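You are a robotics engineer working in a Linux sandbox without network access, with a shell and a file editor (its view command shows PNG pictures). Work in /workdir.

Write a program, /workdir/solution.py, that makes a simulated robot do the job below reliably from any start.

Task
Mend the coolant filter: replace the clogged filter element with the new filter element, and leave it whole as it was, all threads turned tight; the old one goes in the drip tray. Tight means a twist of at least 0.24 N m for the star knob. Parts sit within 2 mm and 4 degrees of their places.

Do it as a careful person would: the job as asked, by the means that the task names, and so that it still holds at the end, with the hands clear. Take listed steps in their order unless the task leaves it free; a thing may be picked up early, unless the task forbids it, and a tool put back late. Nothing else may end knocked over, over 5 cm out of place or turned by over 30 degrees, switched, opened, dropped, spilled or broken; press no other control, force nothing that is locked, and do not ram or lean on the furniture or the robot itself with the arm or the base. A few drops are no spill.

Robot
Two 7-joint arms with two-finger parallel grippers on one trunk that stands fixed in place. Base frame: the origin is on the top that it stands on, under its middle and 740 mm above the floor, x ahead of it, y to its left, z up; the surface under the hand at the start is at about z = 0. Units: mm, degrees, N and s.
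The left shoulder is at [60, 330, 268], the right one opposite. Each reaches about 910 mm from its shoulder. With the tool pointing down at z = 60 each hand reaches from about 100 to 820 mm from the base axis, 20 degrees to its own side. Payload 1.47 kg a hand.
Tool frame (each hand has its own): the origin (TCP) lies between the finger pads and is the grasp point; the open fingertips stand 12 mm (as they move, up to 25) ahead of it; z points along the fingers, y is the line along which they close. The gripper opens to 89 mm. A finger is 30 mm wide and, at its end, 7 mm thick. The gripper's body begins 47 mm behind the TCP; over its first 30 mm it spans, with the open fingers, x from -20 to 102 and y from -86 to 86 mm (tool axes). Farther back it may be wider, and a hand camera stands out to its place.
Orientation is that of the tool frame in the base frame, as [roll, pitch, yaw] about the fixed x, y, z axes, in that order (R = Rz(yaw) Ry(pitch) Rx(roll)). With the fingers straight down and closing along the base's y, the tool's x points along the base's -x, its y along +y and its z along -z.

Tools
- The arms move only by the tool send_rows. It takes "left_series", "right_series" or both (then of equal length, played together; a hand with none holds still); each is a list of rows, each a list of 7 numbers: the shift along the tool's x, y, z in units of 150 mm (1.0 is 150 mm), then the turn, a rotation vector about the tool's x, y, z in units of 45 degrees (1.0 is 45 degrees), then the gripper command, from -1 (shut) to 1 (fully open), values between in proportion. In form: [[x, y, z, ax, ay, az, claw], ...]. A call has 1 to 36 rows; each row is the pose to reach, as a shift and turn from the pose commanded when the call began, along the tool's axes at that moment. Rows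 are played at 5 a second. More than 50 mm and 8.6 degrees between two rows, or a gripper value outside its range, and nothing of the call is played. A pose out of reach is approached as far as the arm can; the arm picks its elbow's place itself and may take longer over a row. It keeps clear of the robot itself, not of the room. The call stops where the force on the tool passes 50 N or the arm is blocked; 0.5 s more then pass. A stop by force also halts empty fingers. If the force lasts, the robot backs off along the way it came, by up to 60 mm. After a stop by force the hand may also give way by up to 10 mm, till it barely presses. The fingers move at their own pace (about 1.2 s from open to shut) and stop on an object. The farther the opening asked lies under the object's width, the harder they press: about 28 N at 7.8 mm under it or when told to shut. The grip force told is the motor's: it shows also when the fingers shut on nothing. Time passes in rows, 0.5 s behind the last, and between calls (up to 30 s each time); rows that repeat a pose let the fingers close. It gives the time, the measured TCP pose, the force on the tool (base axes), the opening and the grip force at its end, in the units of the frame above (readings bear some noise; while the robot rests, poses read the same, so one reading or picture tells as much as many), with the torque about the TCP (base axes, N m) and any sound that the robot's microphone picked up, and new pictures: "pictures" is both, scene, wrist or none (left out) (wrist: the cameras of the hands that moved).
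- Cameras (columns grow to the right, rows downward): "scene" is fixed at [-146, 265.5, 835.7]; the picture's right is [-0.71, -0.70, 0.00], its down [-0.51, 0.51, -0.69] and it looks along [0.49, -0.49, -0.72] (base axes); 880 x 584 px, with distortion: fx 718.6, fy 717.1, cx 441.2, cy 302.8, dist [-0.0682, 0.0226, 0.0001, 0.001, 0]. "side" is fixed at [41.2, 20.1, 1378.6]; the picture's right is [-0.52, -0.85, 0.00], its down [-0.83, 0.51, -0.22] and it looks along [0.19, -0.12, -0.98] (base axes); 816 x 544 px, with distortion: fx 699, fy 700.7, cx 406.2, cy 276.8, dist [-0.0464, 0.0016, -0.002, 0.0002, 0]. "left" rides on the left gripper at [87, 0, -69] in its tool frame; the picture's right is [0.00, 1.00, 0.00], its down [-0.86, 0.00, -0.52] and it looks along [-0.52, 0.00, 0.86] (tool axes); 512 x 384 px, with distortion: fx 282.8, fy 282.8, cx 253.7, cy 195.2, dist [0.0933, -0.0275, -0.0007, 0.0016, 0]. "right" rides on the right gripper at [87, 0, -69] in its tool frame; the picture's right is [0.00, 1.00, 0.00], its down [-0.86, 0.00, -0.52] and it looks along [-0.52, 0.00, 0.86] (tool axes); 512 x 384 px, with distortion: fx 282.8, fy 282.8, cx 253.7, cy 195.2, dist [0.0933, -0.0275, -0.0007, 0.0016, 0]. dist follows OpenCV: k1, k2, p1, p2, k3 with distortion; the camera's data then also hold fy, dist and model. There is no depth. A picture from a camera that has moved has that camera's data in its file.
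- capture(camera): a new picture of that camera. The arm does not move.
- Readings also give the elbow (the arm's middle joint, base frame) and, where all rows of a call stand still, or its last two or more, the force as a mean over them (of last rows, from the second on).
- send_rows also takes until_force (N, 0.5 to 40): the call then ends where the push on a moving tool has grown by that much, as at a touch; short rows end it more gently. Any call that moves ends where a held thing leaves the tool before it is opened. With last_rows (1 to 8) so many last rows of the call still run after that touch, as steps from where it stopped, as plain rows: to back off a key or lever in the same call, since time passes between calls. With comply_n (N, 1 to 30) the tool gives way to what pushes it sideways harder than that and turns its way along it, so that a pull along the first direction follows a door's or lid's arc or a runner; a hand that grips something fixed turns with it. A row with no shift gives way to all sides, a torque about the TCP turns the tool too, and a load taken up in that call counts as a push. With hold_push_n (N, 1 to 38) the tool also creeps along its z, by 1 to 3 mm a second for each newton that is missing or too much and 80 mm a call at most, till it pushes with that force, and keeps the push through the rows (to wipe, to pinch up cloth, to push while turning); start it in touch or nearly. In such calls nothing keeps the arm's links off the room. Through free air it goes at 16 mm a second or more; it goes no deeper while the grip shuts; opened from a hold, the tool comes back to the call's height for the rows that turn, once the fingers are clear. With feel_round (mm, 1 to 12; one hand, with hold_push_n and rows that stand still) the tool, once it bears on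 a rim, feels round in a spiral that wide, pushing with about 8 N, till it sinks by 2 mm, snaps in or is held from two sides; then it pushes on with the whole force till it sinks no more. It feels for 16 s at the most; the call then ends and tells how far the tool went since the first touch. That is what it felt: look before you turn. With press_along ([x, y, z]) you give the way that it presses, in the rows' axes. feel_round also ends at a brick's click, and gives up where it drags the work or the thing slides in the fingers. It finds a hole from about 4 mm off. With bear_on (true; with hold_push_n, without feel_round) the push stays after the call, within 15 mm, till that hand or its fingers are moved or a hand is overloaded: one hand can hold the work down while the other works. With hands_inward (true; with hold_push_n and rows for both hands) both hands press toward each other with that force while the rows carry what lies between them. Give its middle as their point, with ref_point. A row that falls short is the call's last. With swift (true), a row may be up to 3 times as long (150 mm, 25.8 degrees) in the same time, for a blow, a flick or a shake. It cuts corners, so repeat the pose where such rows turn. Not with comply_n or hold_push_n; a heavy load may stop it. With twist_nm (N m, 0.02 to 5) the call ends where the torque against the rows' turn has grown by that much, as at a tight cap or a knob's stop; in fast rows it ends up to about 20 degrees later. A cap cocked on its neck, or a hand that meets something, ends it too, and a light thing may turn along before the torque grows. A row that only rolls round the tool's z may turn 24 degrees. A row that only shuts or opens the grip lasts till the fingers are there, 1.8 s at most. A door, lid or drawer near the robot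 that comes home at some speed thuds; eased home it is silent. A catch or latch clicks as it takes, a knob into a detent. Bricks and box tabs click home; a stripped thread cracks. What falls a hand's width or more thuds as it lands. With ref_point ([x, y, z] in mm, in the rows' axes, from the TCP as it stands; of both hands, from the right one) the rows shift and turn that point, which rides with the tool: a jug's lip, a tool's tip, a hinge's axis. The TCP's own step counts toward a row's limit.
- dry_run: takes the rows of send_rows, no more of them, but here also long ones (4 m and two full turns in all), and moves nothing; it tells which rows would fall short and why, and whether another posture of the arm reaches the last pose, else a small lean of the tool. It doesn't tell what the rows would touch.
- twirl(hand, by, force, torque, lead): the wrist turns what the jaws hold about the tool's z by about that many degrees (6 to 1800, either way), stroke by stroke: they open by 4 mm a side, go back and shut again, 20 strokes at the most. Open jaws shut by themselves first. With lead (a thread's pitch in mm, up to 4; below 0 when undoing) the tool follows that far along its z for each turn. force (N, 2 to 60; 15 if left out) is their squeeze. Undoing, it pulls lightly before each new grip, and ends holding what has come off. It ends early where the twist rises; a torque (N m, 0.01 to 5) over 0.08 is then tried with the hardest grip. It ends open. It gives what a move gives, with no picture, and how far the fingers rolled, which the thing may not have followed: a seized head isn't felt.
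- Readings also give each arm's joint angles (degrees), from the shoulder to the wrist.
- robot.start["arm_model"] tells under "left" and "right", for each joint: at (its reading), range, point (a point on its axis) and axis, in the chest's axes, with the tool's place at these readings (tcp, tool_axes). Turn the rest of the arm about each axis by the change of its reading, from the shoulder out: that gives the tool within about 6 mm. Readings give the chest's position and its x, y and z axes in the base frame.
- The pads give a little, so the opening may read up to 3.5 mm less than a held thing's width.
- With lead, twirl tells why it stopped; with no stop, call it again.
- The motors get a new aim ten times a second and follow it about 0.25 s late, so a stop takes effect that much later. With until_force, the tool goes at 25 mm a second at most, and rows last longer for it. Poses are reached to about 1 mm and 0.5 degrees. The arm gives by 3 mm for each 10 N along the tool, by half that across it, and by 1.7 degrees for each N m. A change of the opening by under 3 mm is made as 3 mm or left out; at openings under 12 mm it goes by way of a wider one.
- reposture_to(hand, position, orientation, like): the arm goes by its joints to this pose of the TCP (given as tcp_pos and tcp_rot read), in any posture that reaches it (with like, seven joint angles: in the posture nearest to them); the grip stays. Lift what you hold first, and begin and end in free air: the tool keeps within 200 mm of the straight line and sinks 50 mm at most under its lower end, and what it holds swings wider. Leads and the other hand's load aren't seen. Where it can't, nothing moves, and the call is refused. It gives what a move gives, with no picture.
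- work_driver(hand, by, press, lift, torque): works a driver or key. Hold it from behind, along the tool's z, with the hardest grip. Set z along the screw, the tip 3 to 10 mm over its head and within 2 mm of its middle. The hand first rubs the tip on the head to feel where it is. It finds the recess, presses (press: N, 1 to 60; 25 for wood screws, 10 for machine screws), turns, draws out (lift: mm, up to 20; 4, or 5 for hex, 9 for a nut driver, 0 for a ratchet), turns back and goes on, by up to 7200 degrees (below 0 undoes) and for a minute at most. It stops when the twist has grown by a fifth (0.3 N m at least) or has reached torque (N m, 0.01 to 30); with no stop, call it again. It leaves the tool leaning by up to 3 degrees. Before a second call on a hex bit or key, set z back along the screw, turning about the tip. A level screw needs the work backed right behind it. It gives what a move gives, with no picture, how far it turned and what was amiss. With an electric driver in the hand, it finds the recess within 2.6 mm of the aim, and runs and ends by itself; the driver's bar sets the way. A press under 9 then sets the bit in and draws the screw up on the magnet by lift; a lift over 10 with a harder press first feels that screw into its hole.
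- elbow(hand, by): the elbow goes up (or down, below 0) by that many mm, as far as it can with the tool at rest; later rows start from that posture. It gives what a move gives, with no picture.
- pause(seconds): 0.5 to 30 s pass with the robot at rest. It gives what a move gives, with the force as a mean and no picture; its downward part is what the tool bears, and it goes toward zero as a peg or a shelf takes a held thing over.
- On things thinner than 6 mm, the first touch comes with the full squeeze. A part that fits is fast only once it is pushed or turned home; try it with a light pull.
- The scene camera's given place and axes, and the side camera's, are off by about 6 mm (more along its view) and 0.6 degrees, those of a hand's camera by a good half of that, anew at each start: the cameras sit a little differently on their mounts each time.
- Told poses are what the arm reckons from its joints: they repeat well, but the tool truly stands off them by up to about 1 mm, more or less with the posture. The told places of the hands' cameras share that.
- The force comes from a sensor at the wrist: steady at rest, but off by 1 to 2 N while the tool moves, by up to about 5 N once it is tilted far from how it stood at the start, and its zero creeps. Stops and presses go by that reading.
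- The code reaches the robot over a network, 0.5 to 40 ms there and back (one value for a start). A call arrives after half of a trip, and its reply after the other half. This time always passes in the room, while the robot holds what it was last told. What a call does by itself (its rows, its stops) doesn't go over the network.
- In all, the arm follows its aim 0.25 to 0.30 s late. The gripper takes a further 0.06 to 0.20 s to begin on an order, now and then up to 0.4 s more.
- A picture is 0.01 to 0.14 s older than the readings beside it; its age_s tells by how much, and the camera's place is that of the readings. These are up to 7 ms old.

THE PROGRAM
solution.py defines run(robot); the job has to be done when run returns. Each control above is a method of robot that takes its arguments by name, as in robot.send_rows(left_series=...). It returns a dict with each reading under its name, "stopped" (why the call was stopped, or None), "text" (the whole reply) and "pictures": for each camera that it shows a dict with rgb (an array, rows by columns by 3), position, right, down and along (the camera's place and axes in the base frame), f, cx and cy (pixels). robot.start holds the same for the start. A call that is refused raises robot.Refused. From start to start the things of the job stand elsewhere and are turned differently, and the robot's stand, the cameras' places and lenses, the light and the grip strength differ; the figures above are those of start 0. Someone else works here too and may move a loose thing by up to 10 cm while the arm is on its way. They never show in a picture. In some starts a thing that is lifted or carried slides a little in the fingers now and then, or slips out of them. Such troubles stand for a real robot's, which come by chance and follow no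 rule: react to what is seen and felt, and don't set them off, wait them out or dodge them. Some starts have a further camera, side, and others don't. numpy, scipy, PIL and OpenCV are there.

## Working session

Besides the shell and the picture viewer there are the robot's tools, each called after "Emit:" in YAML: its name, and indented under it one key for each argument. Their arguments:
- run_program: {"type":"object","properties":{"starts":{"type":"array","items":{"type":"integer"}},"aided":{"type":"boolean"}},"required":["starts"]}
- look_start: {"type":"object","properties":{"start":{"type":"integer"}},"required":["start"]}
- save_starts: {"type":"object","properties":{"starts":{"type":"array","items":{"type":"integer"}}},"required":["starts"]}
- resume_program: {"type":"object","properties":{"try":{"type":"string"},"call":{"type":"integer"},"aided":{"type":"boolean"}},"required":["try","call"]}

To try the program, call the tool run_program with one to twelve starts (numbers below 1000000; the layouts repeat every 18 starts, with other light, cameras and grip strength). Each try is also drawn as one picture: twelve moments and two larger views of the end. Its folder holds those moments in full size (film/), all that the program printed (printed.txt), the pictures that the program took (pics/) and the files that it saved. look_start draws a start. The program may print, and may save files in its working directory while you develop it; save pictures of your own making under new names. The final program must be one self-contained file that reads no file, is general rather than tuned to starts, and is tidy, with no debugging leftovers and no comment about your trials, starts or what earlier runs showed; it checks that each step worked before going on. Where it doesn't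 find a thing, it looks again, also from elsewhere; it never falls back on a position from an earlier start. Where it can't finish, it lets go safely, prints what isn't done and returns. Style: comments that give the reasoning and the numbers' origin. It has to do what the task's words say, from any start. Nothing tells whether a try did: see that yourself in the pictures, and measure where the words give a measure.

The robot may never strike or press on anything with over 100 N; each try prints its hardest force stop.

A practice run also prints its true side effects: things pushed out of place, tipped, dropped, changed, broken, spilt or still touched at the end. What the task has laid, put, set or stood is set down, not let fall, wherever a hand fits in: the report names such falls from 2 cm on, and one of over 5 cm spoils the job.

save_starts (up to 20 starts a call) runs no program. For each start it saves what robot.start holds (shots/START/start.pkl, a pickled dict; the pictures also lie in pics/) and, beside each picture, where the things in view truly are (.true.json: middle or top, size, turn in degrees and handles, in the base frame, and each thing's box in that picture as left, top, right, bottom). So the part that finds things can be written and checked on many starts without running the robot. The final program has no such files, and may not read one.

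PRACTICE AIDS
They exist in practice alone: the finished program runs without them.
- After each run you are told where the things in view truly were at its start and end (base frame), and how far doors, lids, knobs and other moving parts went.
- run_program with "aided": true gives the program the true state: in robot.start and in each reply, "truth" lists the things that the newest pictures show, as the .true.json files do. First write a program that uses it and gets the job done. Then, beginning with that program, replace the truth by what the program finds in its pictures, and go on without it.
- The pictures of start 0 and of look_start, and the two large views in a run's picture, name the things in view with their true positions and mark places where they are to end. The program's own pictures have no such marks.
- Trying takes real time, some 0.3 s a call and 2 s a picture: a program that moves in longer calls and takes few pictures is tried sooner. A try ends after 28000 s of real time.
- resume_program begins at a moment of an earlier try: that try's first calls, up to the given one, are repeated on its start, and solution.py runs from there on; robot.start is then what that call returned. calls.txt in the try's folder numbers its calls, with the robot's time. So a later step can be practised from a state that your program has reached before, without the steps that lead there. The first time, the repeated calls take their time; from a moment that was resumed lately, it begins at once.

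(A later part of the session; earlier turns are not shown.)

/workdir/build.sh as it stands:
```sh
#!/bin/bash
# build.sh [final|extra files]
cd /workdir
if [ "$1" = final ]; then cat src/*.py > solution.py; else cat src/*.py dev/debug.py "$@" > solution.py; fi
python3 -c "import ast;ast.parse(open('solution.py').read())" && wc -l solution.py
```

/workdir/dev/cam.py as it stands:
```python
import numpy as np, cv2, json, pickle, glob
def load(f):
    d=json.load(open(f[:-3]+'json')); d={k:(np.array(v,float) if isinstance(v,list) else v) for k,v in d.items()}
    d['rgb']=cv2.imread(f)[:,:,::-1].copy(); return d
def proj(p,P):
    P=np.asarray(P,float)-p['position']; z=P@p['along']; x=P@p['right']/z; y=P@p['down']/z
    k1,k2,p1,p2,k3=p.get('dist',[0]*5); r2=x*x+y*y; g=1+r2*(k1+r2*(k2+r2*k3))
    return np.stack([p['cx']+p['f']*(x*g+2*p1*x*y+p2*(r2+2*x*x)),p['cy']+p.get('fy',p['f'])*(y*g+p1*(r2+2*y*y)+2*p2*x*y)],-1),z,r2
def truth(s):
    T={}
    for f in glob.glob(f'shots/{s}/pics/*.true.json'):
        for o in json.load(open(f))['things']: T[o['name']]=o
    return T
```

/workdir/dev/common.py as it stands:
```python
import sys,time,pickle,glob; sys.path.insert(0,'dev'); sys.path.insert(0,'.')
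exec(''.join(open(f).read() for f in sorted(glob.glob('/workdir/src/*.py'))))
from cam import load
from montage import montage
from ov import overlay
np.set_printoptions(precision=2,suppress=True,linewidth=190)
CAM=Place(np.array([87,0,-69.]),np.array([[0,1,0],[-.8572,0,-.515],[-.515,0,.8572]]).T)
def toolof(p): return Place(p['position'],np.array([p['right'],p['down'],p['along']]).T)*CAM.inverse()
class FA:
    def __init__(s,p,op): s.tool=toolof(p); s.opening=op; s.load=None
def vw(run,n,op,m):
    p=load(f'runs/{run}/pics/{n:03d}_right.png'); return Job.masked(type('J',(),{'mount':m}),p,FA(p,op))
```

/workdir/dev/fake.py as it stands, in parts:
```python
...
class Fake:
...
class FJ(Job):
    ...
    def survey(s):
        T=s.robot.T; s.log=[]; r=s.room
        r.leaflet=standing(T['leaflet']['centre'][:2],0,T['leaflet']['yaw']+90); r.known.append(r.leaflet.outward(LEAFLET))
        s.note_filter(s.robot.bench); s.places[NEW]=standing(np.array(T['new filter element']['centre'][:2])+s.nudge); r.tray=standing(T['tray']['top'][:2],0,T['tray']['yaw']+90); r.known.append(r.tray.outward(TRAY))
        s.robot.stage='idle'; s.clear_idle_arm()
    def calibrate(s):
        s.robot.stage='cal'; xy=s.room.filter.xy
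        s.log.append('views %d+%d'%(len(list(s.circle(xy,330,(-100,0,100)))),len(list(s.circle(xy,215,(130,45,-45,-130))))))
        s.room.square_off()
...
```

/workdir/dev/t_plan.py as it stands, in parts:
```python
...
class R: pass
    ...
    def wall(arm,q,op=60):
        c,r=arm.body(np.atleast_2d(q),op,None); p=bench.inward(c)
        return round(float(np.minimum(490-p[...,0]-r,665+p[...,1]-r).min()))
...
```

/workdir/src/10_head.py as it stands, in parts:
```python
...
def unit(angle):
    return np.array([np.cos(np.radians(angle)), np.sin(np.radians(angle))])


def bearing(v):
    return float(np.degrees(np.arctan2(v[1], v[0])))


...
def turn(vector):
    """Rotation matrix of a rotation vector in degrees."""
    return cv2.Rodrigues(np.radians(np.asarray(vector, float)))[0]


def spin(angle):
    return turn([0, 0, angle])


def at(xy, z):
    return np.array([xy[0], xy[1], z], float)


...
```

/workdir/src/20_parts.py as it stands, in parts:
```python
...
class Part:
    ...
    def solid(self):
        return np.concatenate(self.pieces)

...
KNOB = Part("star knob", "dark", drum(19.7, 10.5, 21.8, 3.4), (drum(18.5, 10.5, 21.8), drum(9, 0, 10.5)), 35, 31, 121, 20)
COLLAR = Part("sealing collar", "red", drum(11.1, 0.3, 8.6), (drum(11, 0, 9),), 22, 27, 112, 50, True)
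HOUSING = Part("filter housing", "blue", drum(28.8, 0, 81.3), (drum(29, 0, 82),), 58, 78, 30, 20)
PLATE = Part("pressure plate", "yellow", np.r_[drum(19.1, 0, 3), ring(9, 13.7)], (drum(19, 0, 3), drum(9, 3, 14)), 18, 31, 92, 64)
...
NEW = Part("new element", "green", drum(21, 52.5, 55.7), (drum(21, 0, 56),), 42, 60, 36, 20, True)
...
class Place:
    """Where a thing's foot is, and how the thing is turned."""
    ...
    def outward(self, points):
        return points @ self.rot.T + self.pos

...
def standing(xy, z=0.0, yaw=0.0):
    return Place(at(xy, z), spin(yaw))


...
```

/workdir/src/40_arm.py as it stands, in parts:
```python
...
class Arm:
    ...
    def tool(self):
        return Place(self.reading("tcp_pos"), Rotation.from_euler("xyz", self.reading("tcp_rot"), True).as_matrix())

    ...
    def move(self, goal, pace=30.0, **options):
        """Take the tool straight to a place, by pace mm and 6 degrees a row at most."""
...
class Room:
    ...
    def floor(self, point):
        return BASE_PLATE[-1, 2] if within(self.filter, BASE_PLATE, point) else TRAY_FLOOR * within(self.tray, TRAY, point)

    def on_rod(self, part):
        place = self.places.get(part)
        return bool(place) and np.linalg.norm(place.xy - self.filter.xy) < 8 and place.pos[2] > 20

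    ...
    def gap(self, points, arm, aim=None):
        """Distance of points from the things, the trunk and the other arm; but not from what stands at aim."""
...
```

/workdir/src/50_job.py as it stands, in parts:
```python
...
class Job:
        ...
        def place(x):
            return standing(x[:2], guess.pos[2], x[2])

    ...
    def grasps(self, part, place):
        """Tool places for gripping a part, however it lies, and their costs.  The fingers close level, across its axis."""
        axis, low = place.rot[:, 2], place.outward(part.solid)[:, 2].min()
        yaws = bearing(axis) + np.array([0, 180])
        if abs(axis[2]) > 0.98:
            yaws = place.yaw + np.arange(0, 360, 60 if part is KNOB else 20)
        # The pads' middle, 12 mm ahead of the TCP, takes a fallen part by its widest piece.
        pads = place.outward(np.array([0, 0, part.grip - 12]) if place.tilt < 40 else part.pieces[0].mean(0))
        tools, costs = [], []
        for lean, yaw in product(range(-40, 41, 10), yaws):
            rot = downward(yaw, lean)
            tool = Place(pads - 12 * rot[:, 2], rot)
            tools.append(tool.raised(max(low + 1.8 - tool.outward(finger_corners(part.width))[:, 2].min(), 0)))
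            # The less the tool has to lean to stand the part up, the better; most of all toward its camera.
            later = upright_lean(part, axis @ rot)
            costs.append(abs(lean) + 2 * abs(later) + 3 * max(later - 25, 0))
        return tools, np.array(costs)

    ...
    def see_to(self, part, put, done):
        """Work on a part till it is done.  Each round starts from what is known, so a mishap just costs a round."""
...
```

```bash
cd /workdir && wc -l src/* dev/debug.py && cat dev/t_coarse.py | head -30; cat > dev/t_survey.py <<'EOF'
exec(open('dev/fake.py').read().split("class FJ")[0])
class SJ(Job):
    def clear_idle_arm(s): pass
    def lookouts(s): return iter(())
for n in map(int,sys.argv[1:]):
    rb=Fake(n); j=SJ(rb); rb.job=j; T=rb.T; r=j.room
    try: j.survey(); e=''
    except Trouble as x: e=str(x)
    d=lambda p,t:'-' if not p else '%.0f'%np.linalg.norm(p.xy-np.array(t)[:2])
    print(n,list(rb.start['pictures']),'leaf',d(r.leaflet,T['leaflet']['centre']),'filter',d(r.filter,rb.F),'new',d(j.places.get(NEW),T['new filter element']['centre']) if 'new filter element' in T else j.places.get(NEW),'tray',d(r.tray,T['tray']['top']),e)
EOF
export OMP_NUM_THREADS=1; python3 dev/t_survey.py 0 1 2 3 4 5 6 7 8 > /tmp/a.txt 2>&1 & python3 dev/t_survey.py 9 10 11 12 13 14 15 16 17 > /tmp/b.txt 2>&1; wait; cat /tmp/a.txt /tmp/b.txt
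```

```text
   70 src/10_head.py
  112 src/20_parts.py
  303 src/30_vision.py
  298 src/40_arm.py
  577 src/50_job.py
   82 dev/debug.py
 1442 total
import sys,time,pickle; sys.path.insert(0,'dev')
from vis import *
from cam import truth
np.set_printoptions(precision=0,suppress=True,linewidth=170)
for s in map(int,sys.argv[1:]):
    d=pickle.load(open(f'shots/{s}/start.pkl','rb')); T=truth(s); t=time.time()
    vs=[View(p) for c,p in d['pictures'].items() if c!='side']
    lf=find_leaflet(vs); t1=time.time()-t
    ok=lambda xy: lf is None or not (abs(lf.inward(at(xy,0))[1])<215 and lf.inward(at(xy,0))[0]>-95)
    h=sightings(vs,HOUSING.shape,'blue',30,ok); n=sightings(vs,NEW.shape,'green',0,ok); tr=find_tray(vs,ok)
    f=lambda L,name:[(round(m,2),(xy-T[name]['centre'][:2]).round().tolist()) for m,xy in L[:2]]
    print(s,'leaf',None if lf is None else (lf.xy-T['leaflet']['centre'][:2],round(lf.yaw-T['leaflet']['yaw']-90)),'H',*f(h,'filter housing'),'N',*f(n,'new filter element'),'T',round(tr[0],2),None if tr[1] is None else (tr[1].xy-T['tray']['top'][:2],round(wrap(tr[1].yaw-T['tray']['yaw']-90,180))),round(t1,1),round(time.time()-t,1))
0 ['scene', 'right', 'left', 'side'] leaf 6 filter 9 new 7 tray 9 
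1 ['scene', 'right', 'left', 'side'] leaf 5 filter 14 new 6 tray 6 
2 ['scene', 'right', 'left', 'side'] leaf 1 filter 2 new 8 tray 2 
3 ['scene', 'right', 'left', 'side'] leaf 6 filter 7 new 16 tray 6 
4 ['scene', 'right', 'left', 'side'] leaf 1 filter 5 new 10 tray 4 
5 ['scene', 'right', 'left', 'side'] leaf 4 filter 5 new 4 tray 8 
6 ['scene', 'right', 'left', 'side'] leaf 9 filter 21 new 5 tray 1 
7 ['scene', 'right', 'left', 'side'] leaf 10 filter 18 new 12 tray 12 
8 ['scene', 'right', 'left', 'side'] leaf 8 filter 19 new 15 tray 4 
9 ['scene', 'right', 'left', 'side'] leaf 16 filter 14 new 22 tray 6 
10 ['scene', 'right', 'left', 'side'] leaf 11 filter 25 new 2 tray 6 
11 ['scene', 'right', 'left', 'side'] leaf 1 filter 11 new 7 tray 8 
12 ['scene', 'right', 'left', 'side'] leaf 3 filter 9 new 10 tray 6 
13 ['scene', 'right', 'left', 'side'] leaf 3 filter 13 new 3 tray 6 
14 ['scene', 'right', 'left', 'side'] leaf 9 filter 17 new 13 tray 8 
15 ['scene', 'right', 'left', 'side'] leaf 11 filter 25 new 3 tray 6 
16 ['scene', 'right', 'left', 'side'] leaf 10 filter 5 new 9 tray 3 
17 ['scene', 'right', 'left', 'side'] leaf 12 filter 21 new 13 tray 10 
```

```bash
cd /workdir && cat > dev/t_right.py <<'EOF'
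exec(open('dev/fake.py').read().split("if __name__")[0])
class RJ(FJ):
    def let_go(s):
        p=super().let_go(); s.left=p; s.log.append('rel t%.0f lean%.0f low%.0f'%(p.tilt,s.lean,p.outward(s.target.solid)[:,2].min())); return p
    def lower(s,tool,clear=0): s.arm.move(tool); s.lean=bearing(-tool.rot[2,[2,0]]); return 0
    def pick(s,part):
        super().pick(part); s.log.append('grip lean%.0f'%bearing(-s.arm.tool.rot[2,[2,0]]))
    def locate(s,part):
        p=s.left; t=p.tilt
        if part.reversible: t=min(t,180-t)
        m=p.outward(part.middle)
        s.places[part]=standing(m) if t<part.rights+5 else lie(part,m,90 if part is not PLATE else 132,bearing(p.rot[:,2]))
def lie(part,xy,tilt,az,z=0):
    rot=spin(az)@turn([0,tilt,0]); return Place(at(xy[:2]-(rot@part.middle)[:2],z-(part.solid@rot[2]).min()),rot)
rng=np.random.default_rng(1)
for n in map(int,sys.argv[1:]):
    rb=Fake(n); j=RJ(rb); rb.job=j; j.nudge=np.zeros(2); j.survey(); j.calibrate()
    for part in (KNOB,COLLAR,HOUSING,PLATE): j.see_to(part,j.park,lambda p:not j.room.on_rod(p))
    home=dict(j.places)
    for part,tilt in ((PLATE,180),(PLATE,132),(KNOB,180),(KNOB,49),(HOUSING,90),(HOUSING,180),(NEW,90),(COLLAR,0)):
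        j.places.clear(); j.places.update(home); del j.places[part]
        while True:
            xy=j.room.filter.xy+unit(rng.uniform(0,360))*rng.uniform(45,130 if part is not COLLAR else 55)
            if j.room.gap(at(xy,12),j.arm)>np.hypot(part.radius,part.height/2 if tilt==90 else 0): break
        j.places[part]=lie(part,xy,tilt,rng.uniform(0,360),j.room.floor(at(xy,0))); j.log=[]; t=time.time()
        try: j.see_to(part,None,j.handy); r='ok'
        except Trouble as e: r='FAIL %s'%e; j.arm.load=None
        print(n,part.name.split()[-1],tilt,'d%.0f'%np.linalg.norm(xy-j.room.filter.xy),r,'|',' '.join(x for x in j.log if '(' not in x)[:150],'|',round(time.time()-t))
    print(rb.wall[:4],rb.gap[:2],rb.short)
EOF
export OMP_NUM_THREADS=1; python3 dev/t_right.py 0 4 8 > /tmp/a.txt 2>&1 & python3 dev/t_right.py 11 14 17 > /tmp/b.txt 2>&1; wait; cat /tmp/a.txt /tmp/b.txt
```

```text
Still running in the background as job /tmp/bash_jobs.1000/8b5f5a672022 (pid 4330).
```

```bash
sleep 45; cat /tmp/a.txt /tmp/b.txt; uptime
```

```text
 22:16:20 up  5:13,  0 users,  load average: 2.13, 1.89, 1.16
```

```bash
cd /workdir; kill -- -$(cat /tmp/bash_jobs.1000/8b5f5a672022/pid); export OMP_NUM_THREADS=1; timeout 120 python3 -u dev/t_right.py 0 > /tmp/a.txt 2>&1 & timeout 120 python3 -u dev/t_right.py 17 > /tmp/b.txt 2>&1; wait; cat /tmp/a.txt /tmp/b.txt
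```

```text
0 plate 180 d126 ok | grip lean20 rel t90 lean-70 low0 grip lean30 rel t32 lean-70 low9 | 2
0 plate 132 d115 FAIL the hand has no room |  | 0
0 knob 180 d91 ok | grip lean40 rel t90 lean-50 low2 grip lean30 rel t0 lean-60 low4 | 2
0 knob 49 d109 ok | grip lean30 rel t0 lean-19 low0 | 1
0 housing 90 d116 ok | grip lean10 rel t0 lean-80 low0 | 1
0 housing 180 d128 ok | grip lean40 rel t90 lean-50 low0 grip lean30 rel t0 lean-60 low0 | 2
0 element 90 d110 ok | grip lean30 rel t180 lean-60 low-0 | 1
17 plate 180 d126 ok | grip lean30 rel t90 lean-60 low1 grip lean30 rel t32 lean-70 low9 | 3
17 plate 132 d115 ok | grip lean30 rel t32 lean-70 low9 | 1
17 knob 180 d79 ok | grip lean10 rel t180 lean10 low0 grip lean0 rel t20 lean-70 low1 | 2
17 knob 49 d127 ok | grip lean-40 rel t0 lean9 low-0 | 1
17 housing 90 d111 ok | grip lean-20 rel t90 lean-20 low-0 grip lean30 rel t0 lean-60 low0 | 1
17 housing 180 d100 ok | grip lean40 rel t90 lean-50 low-0 grip lean30 rel t0 lean-60 low-0 | 3
17 element 90 d109 ok | grip lean20 rel t0 lean-70 low0 | 1
```

```bash
cd /workdir && python3 - <<'EOF'
s=open('src/50_job.py').read()
s=s.replace('''        yaws = bearing(axis) + np.array([0, 180])
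        if abs(axis[2]) > 0.98:
            yaws = place.yaw + np.arange(0, 360, 60 if part is KNOB else 20)
''','''        # In a tight place they may come askew: they turn the part as they close.
        yaws = [(bearing(axis) + side + skew, 2 * abs(skew)) for side in (0, 180) for skew in (0, -15, 15, -30, 30)]
        if abs(axis[2]) > 0.98:
            yaws = [(place.yaw + yaw, 0) for yaw in range(0, 360, 60 if part is KNOB and place.upright else 20)]
''')
s=s.replace("for lean, yaw in product(range(-40, 41, 10), yaws):","for lean, (yaw, cost) in product(range(-40, 41, 10), yaws):")
s=s.replace("costs.append(abs(lean) + 2 * abs(later) + 3 * max(later - 25, 0))","costs.append(cost + abs(lean) + 2 * abs(later) + 3 * max(later - 25, 0) + 5 * max(-later - 80 - part.rights / 2, 0))")
open('src/50_job.py','w').write(s)
s=open('dev/t_right.py').read()
s=s.replace("rng.uniform(45,130 if part is not COLLAR else 55)","rng.uniform(45,130 if part is not COLLAR else 60)").replace("j.room.gap(at(xy,12),j.arm)","j.room.gap(at(xy,29),j.arm)")
open('dev/t_right.py','w').write(s)
EOF
export OMP_NUM_THREADS=1; timeout 200 python3 -u dev/t_right.py 0 4 8 > /tmp/a.txt 2>&1 & timeout 200 python3 -u dev/t_right.py 11 14 2 > /tmp/b.txt 2>&1; wait; cat /tmp/a.txt /tmp/b.txt | sed 's/grip lean/g/g; s/ low[-0-9]*//g; s/rel //g; s/ lean/L/g'; ./build.sh
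```

```text
0 plate 180 d126 ok | g40 t90L-50 g30 t38L-74 | 2
0 plate 132 d115 FAIL the hand has no room |  | 0
0 knob 180 d91 ok | g40 t90L-50 g30 t0L-60 | 2
0 knob 49 d56 FAIL the hand has no room |  | 0
0 housing 90 d127 ok | g40 t0L-50 | 2
0 housing 180 d98 ok | g40 t90L-50 g30 t0L-60 | 2
0 element 90 d123 ok | g20 t15L-70 | 1
0 collar 0 d52 ok |  | 0
(149, 'idle', 'B', 15) (13, 'carry pressure plate') 0
4 plate 180 d117 ok | g40 t90L-50 g20 t64L-48 | 2
4 plate 132 d116 ok | g-20 t90L-63 g20 t64L-48 | 2
4 knob 180 d109 ok | g40 t90L-50 g20 t0L-70 | 2
4 knob 49 d103 ok | g-40 t0L9 | 2
4 housing 90 d116 ok | g10 t30L-80 g40 t0L-50 | 3
4 housing 180 d128 ok | g40 t90L-50 g10 t0L-80 | 3
4 element 90 d110 ok | g30 t0L-60 | 1
4 collar 0 d55 ok |  | 0
(14, 'carry star knob', 'R', 2) (7, 'carry pressure plate') 0
8 plate 180 d87 ok | g40 t90L-50 g20 t64L-48 | 2
8 plate 132 d88 ok | g40 t38L-64 | 1
8 knob 180 d110 ok | g40 t90L-50 g10 t10L-70 | 2
8 knob 49 d127 ok | g-40 t0L9 | 1
8 housing 90 d128 ok | g10 t0L-80 | 1
8 housing 180 d100 ok | g40 t90L-50 g10 t10L-70 | 3
8 element 90 d110 ok | g30 t180L-60 | 2
8 collar 0 d47 FAIL the hand has no room |  | 1
(170, 'idle', 'B', 1) (11, 'carry pressure plate') 0
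11 plate 180 d126 ok | g40 t90L-50 g20 t64L-48 | 3
11 plate 132 d72 ok | g-0 t66L-72 | 1
11 knob 180 d80 ok | g20 t90L-70 g20 t30L-70 g30 t0L-60 | 3
11 knob 49 d109 ok | g-20 t11L28 | 1
11 housing 90 d128 ok | g30 t15L-60 | 1
11 housing 180 d89 ok | g40 t90L-50 g20 t0L-70 | 3
11 element 90 d111 ok | g20 t150L-70 g30 t0L-60 | 2
11 collar 0 d46 ok | g-0 t0L-0 | 1
(154, 'idle', 'B', 15) (3, 'pick pressure plate') 0
14 plate 180 d117 ok | g40 t90L-50 g20 t64L-48 | 3
14 plate 132 d88 ok | g20 t90L-22 g20 t64L-48 | 3
14 knob 180 d115 ok | g40 t90L-50 g0 t20L-70 | 3
14 knob 49 d118 ok | g-20 t11L28 | 2
14 housing 90 d116 ok | g-0 t31L-80 g0 t10L-80 | 3
14 housing 180 d128 FAIL the right arm finds no free way |  | 2
14 element 90 d110 ok | g30 t180L-60 | 2
14 collar 0 d55 ok |  | 0
(-20, 'pick pressure plate', 'R', 5) (2, 'carry pressure plate') 0
2 plate 180 d87 ok | g40 t90L-50 g30 t32L-70 | 2
2 plate 132 d88 ok | g10 t64L-58 | 1
2 knob 180 d110 ok | g40 t90L-50 g20 t0L-70 | 3
2 knob 49 d127 ok | g30 t0L-19 | 2
2 housing 90 d117 ok | g20 t0L-70 | 1
2 housing 180 d100 ok | g40 t90L-50 g0 t10L-80 | 3
2 element 90 d87 ok | g30 t0L-60 | 1
2 collar 0 d48 ok | g-0 t0L-0 | 2
(22, 'cal', 'R', 2) (13, 'carry pressure plate') 0
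1443 solution.py
```

Emit:
run_program:
  starts: [2,5,6,8,10,11,12,14,15,17,4,9]
  aided: true

```text
start 2: the program ran to its end; ended at 733 s after 254 calls; force stops 0; side effects: none; picture: runs/020_start2/film.png
truly, at the start (base frame, mm): new filter element middle [366.0, 119.0, 28.0], turned -142.0 degrees; filter housing middle [230.0, 140.0, 71.0], turned -90.0 degrees; star knob middle [230.0, 140.0, 132.0], turned -90.0 degrees; tray top [446.0, -247.0, 4.0], turned -102.0 degrees; leaflet middle [549.0, 216.0, 133.0], turned -91.0 degrees; drip tray middle [446.0, -247.0, 15.0], turned -102.0 degrees
truly, at the end (base frame, mm): new filter element middle [230.0, 140.0, 64.0], turned -122.0 degrees; filter housing middle [230.0, 140.0, 71.0], turned -70.0 degrees; star knob middle [230.0, 140.0, 132.0], turned 94.0 degrees; clogged filter element middle [448.0, -245.0, 32.0], turned -170.0 degrees; tray top [446.0, -247.0, 4.0], turned -102.0 degrees; leaflet middle [549.0, 216.0, 133.0], turned -91.0 degrees
   2 114   0  57 -10]
  #191 send_rows t493 P(230.1 140.4 154.7 y80 t0.2) op 22.0 F [-0.6 -0.2  0.3] stopped in row 10 TOUCH  
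  #192 send_rows t494 P(230.1 140.4 154.6 y80 t0.2) op 22.0 F [-0.7 -0.3  0.4] stopped in row 4 TOUCH  
 lower P(230.1 140.6 139.2 y80 t0.1) 26 = 15.42 
 #193 send_rows t497 P(229.6 139.0 139.0 y80 t0.1) op 22.0 F [-0.3 -0.3  0.6] stopped in row 2 (right hand): it sank and bears again, or is held from two sides ['the right tool went since the first touch: [-0.5, -1.5, -15.6]'] 
  #194 send_rows t499 P(229.6 139.1 139.0 y80 t0.1) op 22.0 F [-0.5 -0.2  0.7] stopped in row 3 TOUCH  
 lower P(229.6 139.0 139.2 y80 t0.1) 16 = -0.18 
 let_go = P(229.7 138.7 111.9 y40 t0.3) 
      MOVED sealing collar [230.0, 140.0, 117.0] tilt 0 [190.   1.   5.]
 seen_on_rod () COLLAR = True P(230.1 140.2 112.0 y0 t0.0)
Screwing the star knob tight
> pick KNOB call 197
 reach_for KNOB = None P(270.0 -49.0 0.0 y-0 t0.0) q[ 53   2   0 154   0  24  -6] lean -0
> screw_on call 208
 bring_over ([230.1 140.2 128. ]) (0) (0) 30 = P(230.1 140.1 159.2 y80 t0.1)  q[ 71   8   0 114   0  58 -10]
  #213 send_rows t523 P(230.6 140.1 158.6 y80 t0.2) op 34.4 F [-0.3 -0.4  0.4] stopped in row 11 TOUCH  
 lower P(230.1 140.1 159.2 y80 t0.1) = -0.62 
 #214 twirl t552 P(230.4 139.5 157.3 y80 t1.1) op 51.2 F [-0.9 -0.1  0. ]  ['fingers rolled: 360.0', 'strokes: 4'] [ 55  10  15 117  -2  53  -9]
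 #215 twirl t584 P(230.4 139.1 156.0 y80 t0.9) op 51.2 F [-0.4  0.1 -0.4]  ['fingers rolled: 360.0', 'strokes: 4'] [ 47  11  24 117  -4  53  -7]
 #216 twirl t615 P(230.6 139.4 155.6 y80 t1.7) op 51.2 F [-0.5 -0.1 -0.3]  ['fingers rolled: 360.0', 'strokes: 4'] [ 42  12  28 117  -5  53  -6]
 #217 twirl t646 P(230.8 139.2 154.8 y80 t2.1) op 51.2 F [-0.4 -0.1  0.1]  ['fingers rolled: 360.0', 'strokes: 4'] [ 39  12  32 117  -5  53  -6]
 #218 twirl t678 P(230.6 139.2 153.5 y79 t2.0) op 51.2 F [-0.3 -0.1 -0.1]  ['fingers rolled: 360.0', 'strokes: 4'] [ 38  12  33 117  -6  53  -6]
 #219 twirl t705 P(230.7 139.6 152.8 y77 t1.5) op 51.2 F [-0.4  0.2  0.1] the twist at the wrist rose to the torque asked for ['fingers rolled: 163.0', 'strokes: 4'] [ 38  12  33 117  -6  53  -3]
 > tighten call 219
   twists [0.26, 0.33, 0.38, 0.41, 0.46] [0.63, 0.55, 0.52, 0.38, 0.43, 0.26] op 34.8
      MOVED star knob [230.0, 140.0, 132.0] tilt 0 [270. -49.  11.]
 seen_on_rod () KNOB = True P(230.1 140.2 119.0 y0 t0.0)
Done: the new element is in, the knob is tight and the clogged element is in the tray.
cpu 15

start 5: the program ran to its end; ended at 766 s after 260 calls; force stops 0; side effects: none; picture: runs/020_start5/film.png
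truly, at the start (base frame, mm): new filter element middle [229.0, 2.0, 28.0], turned 141.0 degrees; filter housing middle [230.0, 140.0, 71.0], turned -90.0 degrees; sealing collar middle [230.0, 140.0, 116.0], turned -90.0 degrees; star knob middle [230.0, 140.0, 132.0], turned -90.0 degrees; tray top [449.0, -217.0, 4.0], turned -121.0 degrees; leaflet middle [493.0, 123.0, 133.0], turned -90.0 degrees; drip tray middle [449.0, -217.0, 15.0], turned -121.0 degrees
truly, at the end (base frame, mm): new filter element middle [230.0, 140.0, 64.0], turned 161.0 degrees; filter housing middle [230.0, 140.0, 71.0], turned -110.0 degrees; star knob middle [230.0, 140.0, 132.0], turned 95.0 degrees; clogged filter element middle [451.0, -225.0, 32.0], turned 170.0 degrees; tray top [449.0, -217.0, 4.0], turned -121.0 degrees; leaflet middle [493.0, 123.0, 133.0], turned -90.0 degrees
stopped in row 3 TOUCH  
 lower P(230.2 138.6 108.9 y60 t0.3) 98 = 0.20 
 let_go = P(228.8 138.2 30.3 y-19 t0.2) 
      MOVED filter housing [230.0, 140.0, 71.0] tilt 0 [120. 112.  41.]
 seen_on_rod () HOUSING = True P(230.2 138.0 30.0 y0 t0.0)
Fitting the sealing collar
> pick COLLAR call 193
 reach_for COLLAR = None P(330.7 39.3 0.0 y-0 t0.0) q[ 53  18   1 131   0  31 -46] lean -0
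> thread call 202
 bring_over ([230.2 138.  112. ]) (0) (0) 41 = P(230.1 138.7 139.1 y80 t0.1)  q[ 71   8  -1 115   0  56 -10]
  #207 send_rows t540 P(230.0 138.7 139.2 y80 t0.2) op 22.0 F [0.6 0.  0. ] stopped in row 21 TOUCH  
 lower P(230.1 138.7 139.1 y80 t0.1) 26 = 0.14 
 let_go = P(230.2 137.9 112.2 y-20 t0.5) 
      MOVED sealing collar [230.0, 140.0, 117.0] tilt 0 [331.  42.   5.]
 seen_on_rod () COLLAR = True P(230.2 138.0 112.0 y0 t0.0)
Screwing the star knob tight
> pick KNOB call 210
 reach_for KNOB = None P(301.4 -101.2 0.0 y30 t0.0) q[ 43  -1   0 157   0  23  14] lean -0
> screw_on call 221
 bring_over ([230.2 138.  128. ]) (0) (0) 30 = P(230.1 138.4 159.4 y80 t0.2)  q[ 68   7   2 114   0  58 -10]
  #225 send_rows t565 P(230.3 139.3 159.2 y80 t0.1) op 34.3 F [ 0.5  0.6 -0.5] stopped in row 10 TOUCH  
 lower P(230.1 138.4 159.4 y80 t0.2) = -0.25 
 #226 twirl t594 P(230.2 139.5 157.9 y80 t0.9) op 51.3 F [ 0.4  0.3 -0.5]  ['fingers rolled: 360.0', 'strokes: 4'] [ 54  11  17 116  -4  54  -7]
 #227 twirl t624 P(230.1 139.2 156.5 y80 t0.8) op 51.3 F [ 0.4  0.2 -0.6]  ['fingers rolled: 360.0', 'strokes: 4'] [ 47  11  25 116  -7  54  -5]
 #228 twirl t656 P(230.7 139.9 155.2 y80 t0.8) op 51.3 F [ 0.3  0.3 -0.6]  ['fingers rolled: 360.0', 'strokes: 4'] [ 42  12  29 116  -8  54  -4]
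 #229 twirl t686 P(230.4 140.2 153.7 y80 t0.8) op 51.3 F [ 0.6  0.3 -0.4]  ['fingers rolled: 360.0', 'strokes: 4'] [ 40  12  31 116  -9  54  -3]
 #230 twirl t717 P(230.0 139.3 152.1 y80 t0.8) op 51.3 F [ 0.6  0.2 -0.4]  ['fingers rolled: 360.0', 'strokes: 4'] [ 39  13  33 117  -9  54  -3]
 #231 twirl t742 P(230.3 140.0 151.5 y75 t1.2) op 51.3 F [ 0.6  0.3 -0.5] the twist at the wrist rose to the torque asked for ['fingers rolled: 163.0', 'strokes: 4'] [ 39  13  33 116 -10  54   2]
 > tighten call 231
   twists [0.32, 0.36, 0.41, 0.49] [0.76, 0.48, 0.59, 0.55, 0.3, 0.26] op 34.8
      MOVED star knob [230.0, 140.0, 132.0] tilt 0 [ 302. -100.   11.]
 seen_on_rod () KNOB = True P(230.2 138.0 119.0 y0 t0.0)
Done: the new element is in, the knob is tight and the clogged element is in the tray.
cpu 16

start 6: the program ran to its end; ended at 689 s after 317 calls; force stops 0; side effects: cf clogged was dropped, not set down; picture: runs/020_start6/film.png
truly, at the start (base frame, mm): new filter element middle [148.0, -184.0, 28.0], turned 83.0 degrees; filter housing middle [180.0, -60.0, 71.0], turned -90.0 degrees; sealing collar middle [180.0, -60.0, 116.0], turned -90.0 degrees; star knob middle [180.0, -60.0, 132.0], turned -90.0 degrees; tray top [379.0, -391.0, 4.0], turned -125.0 degrees; leaflet middle [499.0, -43.0, 133.0], turned -82.0 degrees; drip tray middle [379.0, -391.0, 15.0], turned -125.0 degrees
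truly, at the end (base frame, mm): new filter element middle [148.0, -184.0, 28.0], turned 83.0 degrees; pressure plate middle [291.0, -30.0, 7.0], turned -66.0 degrees; filter housing middle [321.0, -221.0, 41.0], turned -80.0 degrees; sealing collar middle [160.0, 70.0, 5.0], turned -70.0 degrees; star knob middle [320.0, -109.0, 11.0], turned -120.0 degrees; clogged filter element middle [262.0, -93.0, 28.0], turned -129.0 degrees; tray top [379.0, -391.0, 4.0], turned -125.0 degrees; leaflet middle [499.0, -43.0, 133.0], turned -82.0 degrees; drip tray middle [379.0, -391.0, 15.0], turned -125.0 degrees
28]/-129/0
> pick OLD call 216
 ! reach_for Lost the clogged element is not where it was
! pick Lost the clogged element is not where it was
> locate OLD call 219
   find_pose 10 4 views [247.7 -85.8] (0.66 P(263.2 -92.9 -0.8 y20 t0.8)) 
locate OLD = None P(262.9 -93.1 0.0 y0 t0.0) mid [262.9 -93.1  28. ] az 0 TRUE clogged e[262, -93, 28]/-129/0
> pick OLD call 230
 ! reach_for Lost the clogged element is not where it was
! pick Lost the clogged element is not where it was
> locate OLD call 233
   find_pose 11 4 views [247.9 -86.5] (0.65 P(263.4 -93.2 -0.8 y6 t0.8)) 
locate OLD = None P(263.0 -93.3 0.0 y0 t0.0) mid [263.  -93.3  28. ] az 0 TRUE clogged e[262, -93, 28]/-129/0
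> pick OLD call 244
 ! reach_for Lost the clogged element is not where it was
! pick Lost the clogged element is not where it was
> locate OLD call 247
   find_pose 12 4 views [247.9 -86.3] (0.65 P(263.5 -93.1 -0.8 y15 t1.3)) 
locate OLD = None P(262.9 -93.3 0.0 y0 t0.0) mid [262.9 -93.3  28. ] az 0 TRUE clogged e[262, -93, 28]/-129/0
> pick OLD call 258
 ! reach_for Lost the clogged element is not where it was
! pick Lost the clogged element is not where it was
> locate OLD call 261
   find_pose 13 4 views [248.  -86.1] (0.65 P(263.2 -93.2 -0.8 y15 t0.9)) 
locate OLD = None P(262.8 -93.3 0.0 y0 t0.0) mid [262.8 -93.3  28. ] az 0 TRUE clogged e[262, -93, 28]/-129/0
> pick OLD call 272
 ! reach_for Lost the clogged element is not where it was
! pick Lost the clogged element is not where it was
> locate OLD call 275
   find_pose 14 4 views [248.2 -86.1] (0.66 P(263.4 -93.0 -0.7 y14 t1.1)) 
locate OLD = None P(262.9 -93.1 0.0 y0 t0.0) mid [262.9 -93.1  28. ] az 0 TRUE clogged e[262, -93, 28]/-129/0
> pick OLD call 286
 ! reach_for Lost the clogged element is not where it was
! pick Lost the clogged element is not where it was
> locate OLD call 289
   find_pose 15 4 views [247.7 -86.2] (0.65 P(263.0 -93.4 -0.9 y-2 t0.5)) 
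locate OLD = None P(262.7 -93.3 0.0 y0 t0.0) mid [262.7 -93.3  28. ] az 0 TRUE clogged e[262, -93, 28]/-129/0
> pick OLD call 300
 ! reach_for Lost the clogged element is not where it was
! pick Lost the clogged element is not where it was
> locate OLD call 303
   find_pose 16 4 views [247.6 -86.1] (0.65 P(263.2 -92.9 -0.8 y21 t0.6)) 
locate OLD = None P(262.9 -93.0 0.0 y0 t0.0) mid [262.9 -93.   28. ] az 0 TRUE clogged e[262, -93, 28]/-129/0
Not done: putting the clogged element in the tray and all that follows it, because the clogged element is not where it was.
cpu 26

start 8: the program ran to its end; ended at 694 s after 242 calls; force stops 0; side effects: none; picture: runs/020_start8/film.png
truly, at the start (base frame, mm): new filter element middle [290.0, -309.0, 28.0], turned -116.0 degrees; filter housing middle [347.0, -233.0, 71.0], turned -45.0 degrees; sealing collar middle [347.0, -233.0, 116.0], turned -45.0 degrees; star knob middle [347.0, -233.0, 132.0], turned -45.0 degrees; tray top [524.0, -274.0, 4.0], turned -67.0 degrees; leaflet middle [576.0, 0.0, 133.0], turned -48.0 degrees; drip tray middle [524.0, -274.0, 15.0], turned -67.0 degrees
truly, at the end (base frame, mm): new filter element middle [347.0, -233.0, 64.0], turned 4.0 degrees; filter housing middle [347.0, -233.0, 71.0], turned -25.0 degrees; sealing collar middle [347.0, -234.0, 117.0], turned -25.0 degrees; star knob middle [347.0, -233.0, 132.0], turned 154.0 degrees; clogged filter element middle [525.0, -269.0, 32.0], turned -45.0 degrees; tray top [524.0, -274.0, 4.0], turned -67.0 degrees; drip tray middle [524.0, -274.0, 15.0], turned -67.0 degrees; leaflet middle [576.0, 0.0, 133.0], turned -48.0 degrees
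7.3 -234.3 138.7 y20 t0.1) 26 = 15.00 
 #185 send_rows t476 P(346.4 -234.3 138.8 y20 t0.1) op 22.1 F [-0.7  0.   0.3] stopped in row 2 (right hand): it sank and bears again, or is held from two sides ['the right tool went since the first touch: [-0.9, -0.5, -15.1]'] 
  #186 send_rows t477 P(346.5 -234.2 138.8 y20 t0.1) op 22.1 F [-0.2  0.3 -0.2] stopped in row 3 TOUCH  
 lower P(346.4 -234.3 138.7 y20 t0.1) 16 = 0.10 
 let_go = P(346.7 -233.6 112.1 y-20 t0.1) 
      MOVED sealing collar [347.0, -234.0, 117.0] tilt 0 [289. -79.   5.]
 seen_on_rod () COLLAR = True P(347.5 -233.7 112.0 y0 t0.0)
Screwing the star knob tight
> pick KNOB call 189
 reach_for KNOB = None P(401.8 -99.3 0.0 y30 t0.0) q[ 34  11   0 141   0  28   4] lean 0
> screw_on call 200
 bring_over ([ 347.5 -233.7  128. ]) (0) (0) 30 = P(348.1 -233.4 160.0 y20 t0.3)  q[ 17 -31   1 152   1  59  -3]
  #205 send_rows t503 P(348.6 -233.0 159.7 y20 t0.4) op 34.6 F [ 0.1  0.5 -0.8] stopped in row 10 TOUCH  
 lower P(348.1 -233.4 160.0 y20 t0.3) = -0.33 
 #206 twirl t523 P(345.4 -234.6 158.2 y-160 t0.4) op 51.2 F [ 0.1  0.6 -1. ]  ['fingers rolled: 360.0', 'strokes: 3'] [-19 -35  36 155  24  57 159]
 #207 elbow t524 P(345.3 -234.6 158.4 y-160 t0.3) op 51.2 F [-0.3  0.3 -0.9]   [ -2 -30  20 155  12  54 168]
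 #208 twirl t554 P(346.3 -233.8 157.0 y-160 t0.1) op 51.2 F [-0.6  0.1 -0.8]  ['fingers rolled: 360.0', 'strokes: 3'] [-19 -35  37 155  24  57 159]
 #209 elbow t555 P(346.3 -233.8 156.8 y-160 t0.1) op 51.2 F [-0.3  0.7 -0.9]   [-11 -32  29 155  19  55 164]
 #210 twirl t584 P(345.8 -234.1 155.8 y-160 t0.1) op 51.2 F [-0.4  0.4 -0.8]  ['fingers rolled: 360.0', 'strokes: 3'] [-19 -35  37 155  24  57 159]
 #211 twirl t614 P(346.1 -233.9 154.3 y-161 t0.2) op 51.2 F [-0.5  0.7 -0.7]  ['fingers rolled: 360.0', 'strokes: 3'] [-20 -35  38 155  25  56 159]
 #212 twirl t644 P(345.9 -233.9 154.0 y-161 t0.1) op 51.2 F [-0.6  0.4 -1.1]  ['fingers rolled: 360.0', 'strokes: 3'] [-21 -35  39 155  26  57 159]
 #213 twirl t670 P(346.2 -233.8 153.7 y-106 t0.1) op 51.2 F [-0.5  0.5 -0.9] the twist at the wrist rose to the torque asked for ['fingers rolled: 153.0', 'strokes: 3'] [-10 -31  28 156  18  54 110]
 > tighten call 213
   twists [0.3, 0.29, 0.33, 0.49] [0.72, 0.8, 0.62, 0.27, 0.24, 0.27] op 34.9
      MOVED star knob [347.0, -233.0, 132.0] tilt 0 [400. -99.  11.]
 seen_on_rod () KNOB = True P(347.5 -233.7 119.0 y0 t0.0)
Done: the new element is in, the knob is tight and the clogged element is in the tray.
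cpu 14

start 10: the program ran to its end; ended at 752 s after 277 calls; force stops 0; side effects: none; picture: runs/020_start10/film.png
truly, at the start (base frame, mm): new filter element middle [523.0, -256.0, 28.0], turned 141.0 degrees; filter housing middle [347.0, -233.0, 71.0], turned -45.0 degrees; sealing collar middle [347.0, -233.0, 116.0], turned -45.0 degrees; star knob middle [347.0, -233.0, 132.0], turned -45.0 degrees; tray top [770.0, -332.0, 4.0], turned -39.0 degrees; leaflet middle [611.0, -6.0, 133.0], turned -49.0 degrees
truly, at the end (base frame, mm): new filter element middle [347.0, -233.0, 64.0], turned 140.0 degrees; filter housing middle [347.0, -234.0, 71.0], turned -25.0 degrees; sealing collar middle [347.0, -233.0, 117.0], turned -26.0 degrees; star knob middle [347.0, -233.0, 132.0], turned -93.0 degrees; leaflet middle [611.0, -6.0, 133.0], turned -49.0 degrees
 t0.4) 26 = 16.08 
 #202 send_rows t524 P(345.9 -233.3 138.9 y20 t0.3) op 21.9 F [-0.6 -0.3  0.3] stopped in row 2 (right hand): it sank and bears again, or is held from two sides ['the right tool went since the first touch: [-1.8, -0.5, -15.9]'] 
  #203 send_rows t525 P(346.3 -233.2 138.9 y20 t0.3) op 21.9 F [-0.6 -0.3  0.3] stopped in row 2 TOUCH  
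 lower P(345.9 -233.3 138.9 y20 t0.4) 16 = -0.02 
 let_go = P(346.2 -233.2 112.0 y40 t0.1) 
      MOVED sealing collar [347.0, -233.0, 117.0] tilt 0 [ 440. -400.    5.]
 seen_on_rod () COLLAR = True P(347.5 -232.8 112.0 y0 t0.0)
Screwing the star knob tight
> pick KNOB call 206
 reach_for KNOB = None P(401.5 -89.4 0.0 y30 t0.0) q[ 32  12   2 140  -1  28   6] lean -0
> screw_on call 217
 bring_over ([ 347.5 -232.8  128. ]) (0) (0) 30 = P(347.7 -232.7 159.1 y20 t0.3)  q[ 19 -32   0 152   0  59  -1]
  #222 send_rows t548 P(347.9 -233.0 159.0 y20 t0.4) op 34.3 F [-0.4 -0.6  0.3] stopped in row 9 TOUCH  
 lower P(347.7 -232.7 159.1 y20 t0.3) = -0.13 
 #223 twirl t568 P(346.9 -233.1 157.6 y-160 t0.5) op 51.2 F [-0.4 -0.4  0. ]  ['fingers rolled: 360.0', 'strokes: 3'] [-20 -35  38 155  24  57 159]
 #224 elbow t569 P(346.8 -233.2 157.4 y-160 t0.6) op 51.2 F [-0.3 -0.4 -0.1]   [ -2 -30  21 156  12  54 169]
 #225 twirl t599 P(346.4 -233.3 155.8 y-160 t0.3) op 51.2 F [-0.2 -0.1 -0.3]  ['fingers rolled: 360.0', 'strokes: 3'] [-20 -35  38 155  24  57 159]
 #226 elbow t600 P(346.5 -233.4 156.2 y-160 t0.3) op 51.2 F [-0.2 -0.1 -0.1]   [-12 -32  30 155  19  55 164]
 #227 twirl t629 P(346.6 -233.2 154.3 y-161 t0.4) op 51.2 F [-0.4 -0.1 -0.2]  ['fingers rolled: 360.0', 'strokes: 3'] [-20 -34  38 155  25  57 159]
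 #228 twirl t659 P(346.1 -232.8 153.2 y-161 t0.6) op 51.2 F [-0.4 -0.1 -0.2]  ['fingers rolled: 360.0', 'strokes: 3'] [-20 -35  38 155  26  56 159]
 #229 twirl t688 P(346.9 -233.3 151.9 y-161 t0.4) op 51.2 F [-0.4 -0.2 -0.1]  ['fingers rolled: 360.0', 'strokes: 3'] [-20 -35  38 155  26  56 159]
 #230 twirl t714 P(346.6 -233.1 151.6 y-104 t0.4) op 51.2 F [-0.3 -0.2 -0.1] the twist at the wrist rose to the torque asked for ['fingers rolled: 154.0', 'strokes: 3'] [ -9 -31  28 156  18  53 108]
 > tighten call 230
   twists [0.26, 0.3, 0.33, 0.41, 0.32, 0.4, 0.54] [0.79, 0.86, 0.21, 0.68, 0.11, 0.6] op 34.9
      MOVED star knob [347.0, -233.0, 132.0] tilt 0 [401. -90.  11.]
 seen_on_rod () KNOB = True P(347.5 -232.8 119.0 y0 t0.0)
Done: the new element is in, the knob is tight and the clogged element is in the tray.
cpu 14

start 11: the program ran to its end; ended at 748 s after 290 calls; force stops 0; side effects: none; picture: runs/020_start11/film.png
truly, at the start (base frame, mm): new filter element middle [220.0, -236.0, 28.0], turned 160.0 degrees; filter housing middle [180.0, -110.0, 71.0], turned -90.0 degrees; sealing collar middle [180.0, -110.0, 116.0], turned -90.0 degrees; star knob middle [180.0, -110.0, 132.0], turned -90.0 degrees; tray top [377.0, -464.0, 4.0], turned -88.0 degrees; drip tray middle [377.0, -464.0, 15.0], turned -88.0 degrees; leaflet middle [535.0, -81.0, 133.0], turned -97.0 degrees
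truly, at the end (base frame, mm): new filter element middle [180.0, -110.0, 64.0], turned -140.0 degrees; filter housing middle [180.0, -110.0, 71.0], turned -90.0 degrees; sealing collar middle [180.0, -110.0, 117.0], turned -84.0 degrees; star knob middle [180.0, -110.0, 132.0], turned 52.0 degrees; clogged filter element middle [381.0, -458.0, 32.0], turned -95.0 degrees; tray top [365.0, -464.0, 4.0], turned -88.0 degrees; leaflet middle [535.0, -81.0, 133.0], turned -97.0 degrees
.7 139.3 y40 t0.1) 16 = -0.22 
 let_go = P(178.4 -110.9 111.8 y-20 t0.0) 
      MOVED sealing collar [180.0, -110.0, 117.0] tilt 0 [221.  32.   5.]
 seen_on_rod () COLLAR = True P(179.2 -110.8 112.0 y0 t0.0)
Screwing the star knob tight
> pick KNOB call 230
 reach_for KNOB = None P(328.7 -61.0 0.0 y0 t0.0) q[ 43   7   2 148   0  26 -16] lean 0
> screw_on call 239
 bring_over ([ 179.2 -110.8  128. ]) (0) (0) 30 = P(179.2 -111.2 159.3 y40 t0.2)  q[ 34 -48  25 159  20  68   3]
  #243 send_rows t553 P(179.1 -110.7 156.6 y40 t0.4) op 34.4 F [ 0.3  0.4 -0.2] stopped in row 11 TOUCH  
 lower P(179.2 -111.2 159.3 y40 t0.2) = -2.73 
 #244 twirl t572 P(179.1 -110.6 155.1 y-140 t0.6) op 51.1 F [ 0.4  0.2 -0.2]  ['fingers rolled: 360.0', 'strokes: 3'] [  5 -65  51 160  47  79 161]
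 #245 elbow t574 P(179.2 -110.6 155.0 y-140 t0.6) op 51.1 F [ 0.4  0.  -0.1]  ['right hand out of reach, approached as far as the arm can: row 1'] [ 23 -51  38 162  32  66 174]
 #246 twirl t603 P(180.5 -109.5 154.8 y-140 t0.8) op 51.1 F [ 0.   0.1 -0.2]  ['fingers rolled: 360.0', 'strokes: 3'] [  5 -64  51 160  46  77 161]
 #247 elbow t604 P(180.2 -109.0 154.7 y-140 t0.9) op 51.1 F [ 0.6 -0.1  0.1]   [ 21 -52  39 162  34  66 173]
 #248 twirl t634 P(180.0 -109.8 154.2 y-141 t0.6) op 51.1 F [0.3 0.1 0. ]  ['fingers rolled: 360.0', 'strokes: 3'] [  6 -64  51 161  47  78 162]
 #249 elbow t634 P(179.8 -109.8 153.8 y-141 t0.7) op 51.1 F [0.3 0.3 0. ]   [ 21 -52  39 163  34  66 173]
 #250 twirl t663 P(179.7 -110.3 152.8 y-141 t0.5) op 51.1 F [ 0.1  0.2 -0.2]  ['fingers rolled: 360.0', 'strokes: 3'] [ 11 -60  48 162  43  73 166]
 #251 elbow t664 P(179.9 -110.4 152.8 y-141 t0.5) op 51.1 F [ 0.4 -0.1  0. ]   [ 21 -52  40 163  34  66 174]
 #252 twirl t693 P(180.1 -110.0 152.4 y-141 t0.4) op 51.1 F [ 0.3 -0.3 -0.2]  ['fingers rolled: 360.0', 'strokes: 3'] [  5 -65  52 161  47  78 162]
 #253 elbow t694 P(179.7 -109.4 151.8 y-142 t0.6) op 51.1 F [ 0.4  0.  -0.1]   [ 20 -52  40 163  35  66 174]
 #254 twirl t720 P(180.1 -110.0 150.9 y-85 t0.5) op 51.1 F [0.3 0.1 0. ] the twist at the wrist rose to the torque asked for ['fingers rolled: 155.0', 'strokes: 3'] [ 21 -52  40 163  34  66 118]
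 > tighten call 254
   twists [0.22, 0.32, 0.39, 0.38, 0.46] [0.89, 0.72, 0.43, 0.3, 0.16, 0.23] op 34.8
      MOVED star knob [180.0, -110.0, 132.0] tilt 0 [329. -61.  11.]
 seen_on_rod () KNOB = True P(179.2 -110.8 119.0 y0 t0.0)
Done: the new element is in, the knob is tight and the clogged element is in the tray.
cpu 13

start 12: the program ran to its end; ended at 843 s after 301 calls; force stops 0; side effects: none; picture: runs/020_start12/film.png
truly, at the start (base frame, mm): new filter element middle [236.0, -122.0, 28.0], turned -60.0 degrees; filter housing middle [230.0, 40.0, 71.0], turned -90.0 degrees; star knob middle [230.0, 40.0, 132.0], turned -90.0 degrees; tray top [549.0, -333.0, 4.0], turned -119.0 degrees; leaflet middle [483.0, 60.0, 133.0], turned -85.0 degrees; drip tray middle [549.0, -333.0, 15.0], turned -119.0 degrees
truly, at the end (base frame, mm): new filter element middle [230.0, 40.0, 64.0], turned -52.0 degrees; filter housing middle [230.0, 40.0, 71.0], turned -110.0 degrees; star knob middle [230.0, 40.0, 132.0], turned -47.0 degrees; clogged filter element middle [551.0, -341.0, 32.0], turned 151.0 degrees; tray top [549.0, -333.0, 4.0], turned -119.0 degrees; leaflet middle [483.0, 60.0, 133.0], turned -85.0 degrees
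8 y60 t0.2) op 21.6 F [-0.1  0.1  0.4] stopped in row 9 TOUCH  
  #236 send_rows t605 P(230.6 38.8 153.8 y60 t0.1) op 21.6 F [-0.1 -0.1  1. ] stopped in row 3 TOUCH  
 lower P(231.1 38.6 139.0 y60 t0.1) 26 = 14.84 
 #237 send_rows t608 P(230.0 38.4 138.7 y60 t0.6) op 21.6 F [0.  0.1 0.8] stopped in row 2 (right hand): it sank and bears again, or is held from two sides ['the right tool went since the first touch: [-0.5, -0.7, -14.9]'] 
  #238 send_rows t609 P(230.2 38.5 138.7 y60 t0.6) op 21.6 F [0.1 0.  0.6] stopped in row 3 TOUCH  
 lower P(230.0 38.4 139.0 y60 t0.1) 16 = -0.26 
 let_go = P(229.9 39.0 111.8 y-120 t0.4) 
      MOVED sealing collar [230.0, 40.0, 117.0] tilt 0 [329. -48.   5.]
 seen_on_rod () COLLAR = True P(230.8 38.8 112.0 y0 t0.0)
Screwing the star knob tight
> pick KNOB call 241
 reach_for KNOB = None P(121.4 107.7 0.0 y90 t0.0) q[ 79  15   2 135  -1  30  53] lean -0
> screw_on call 252
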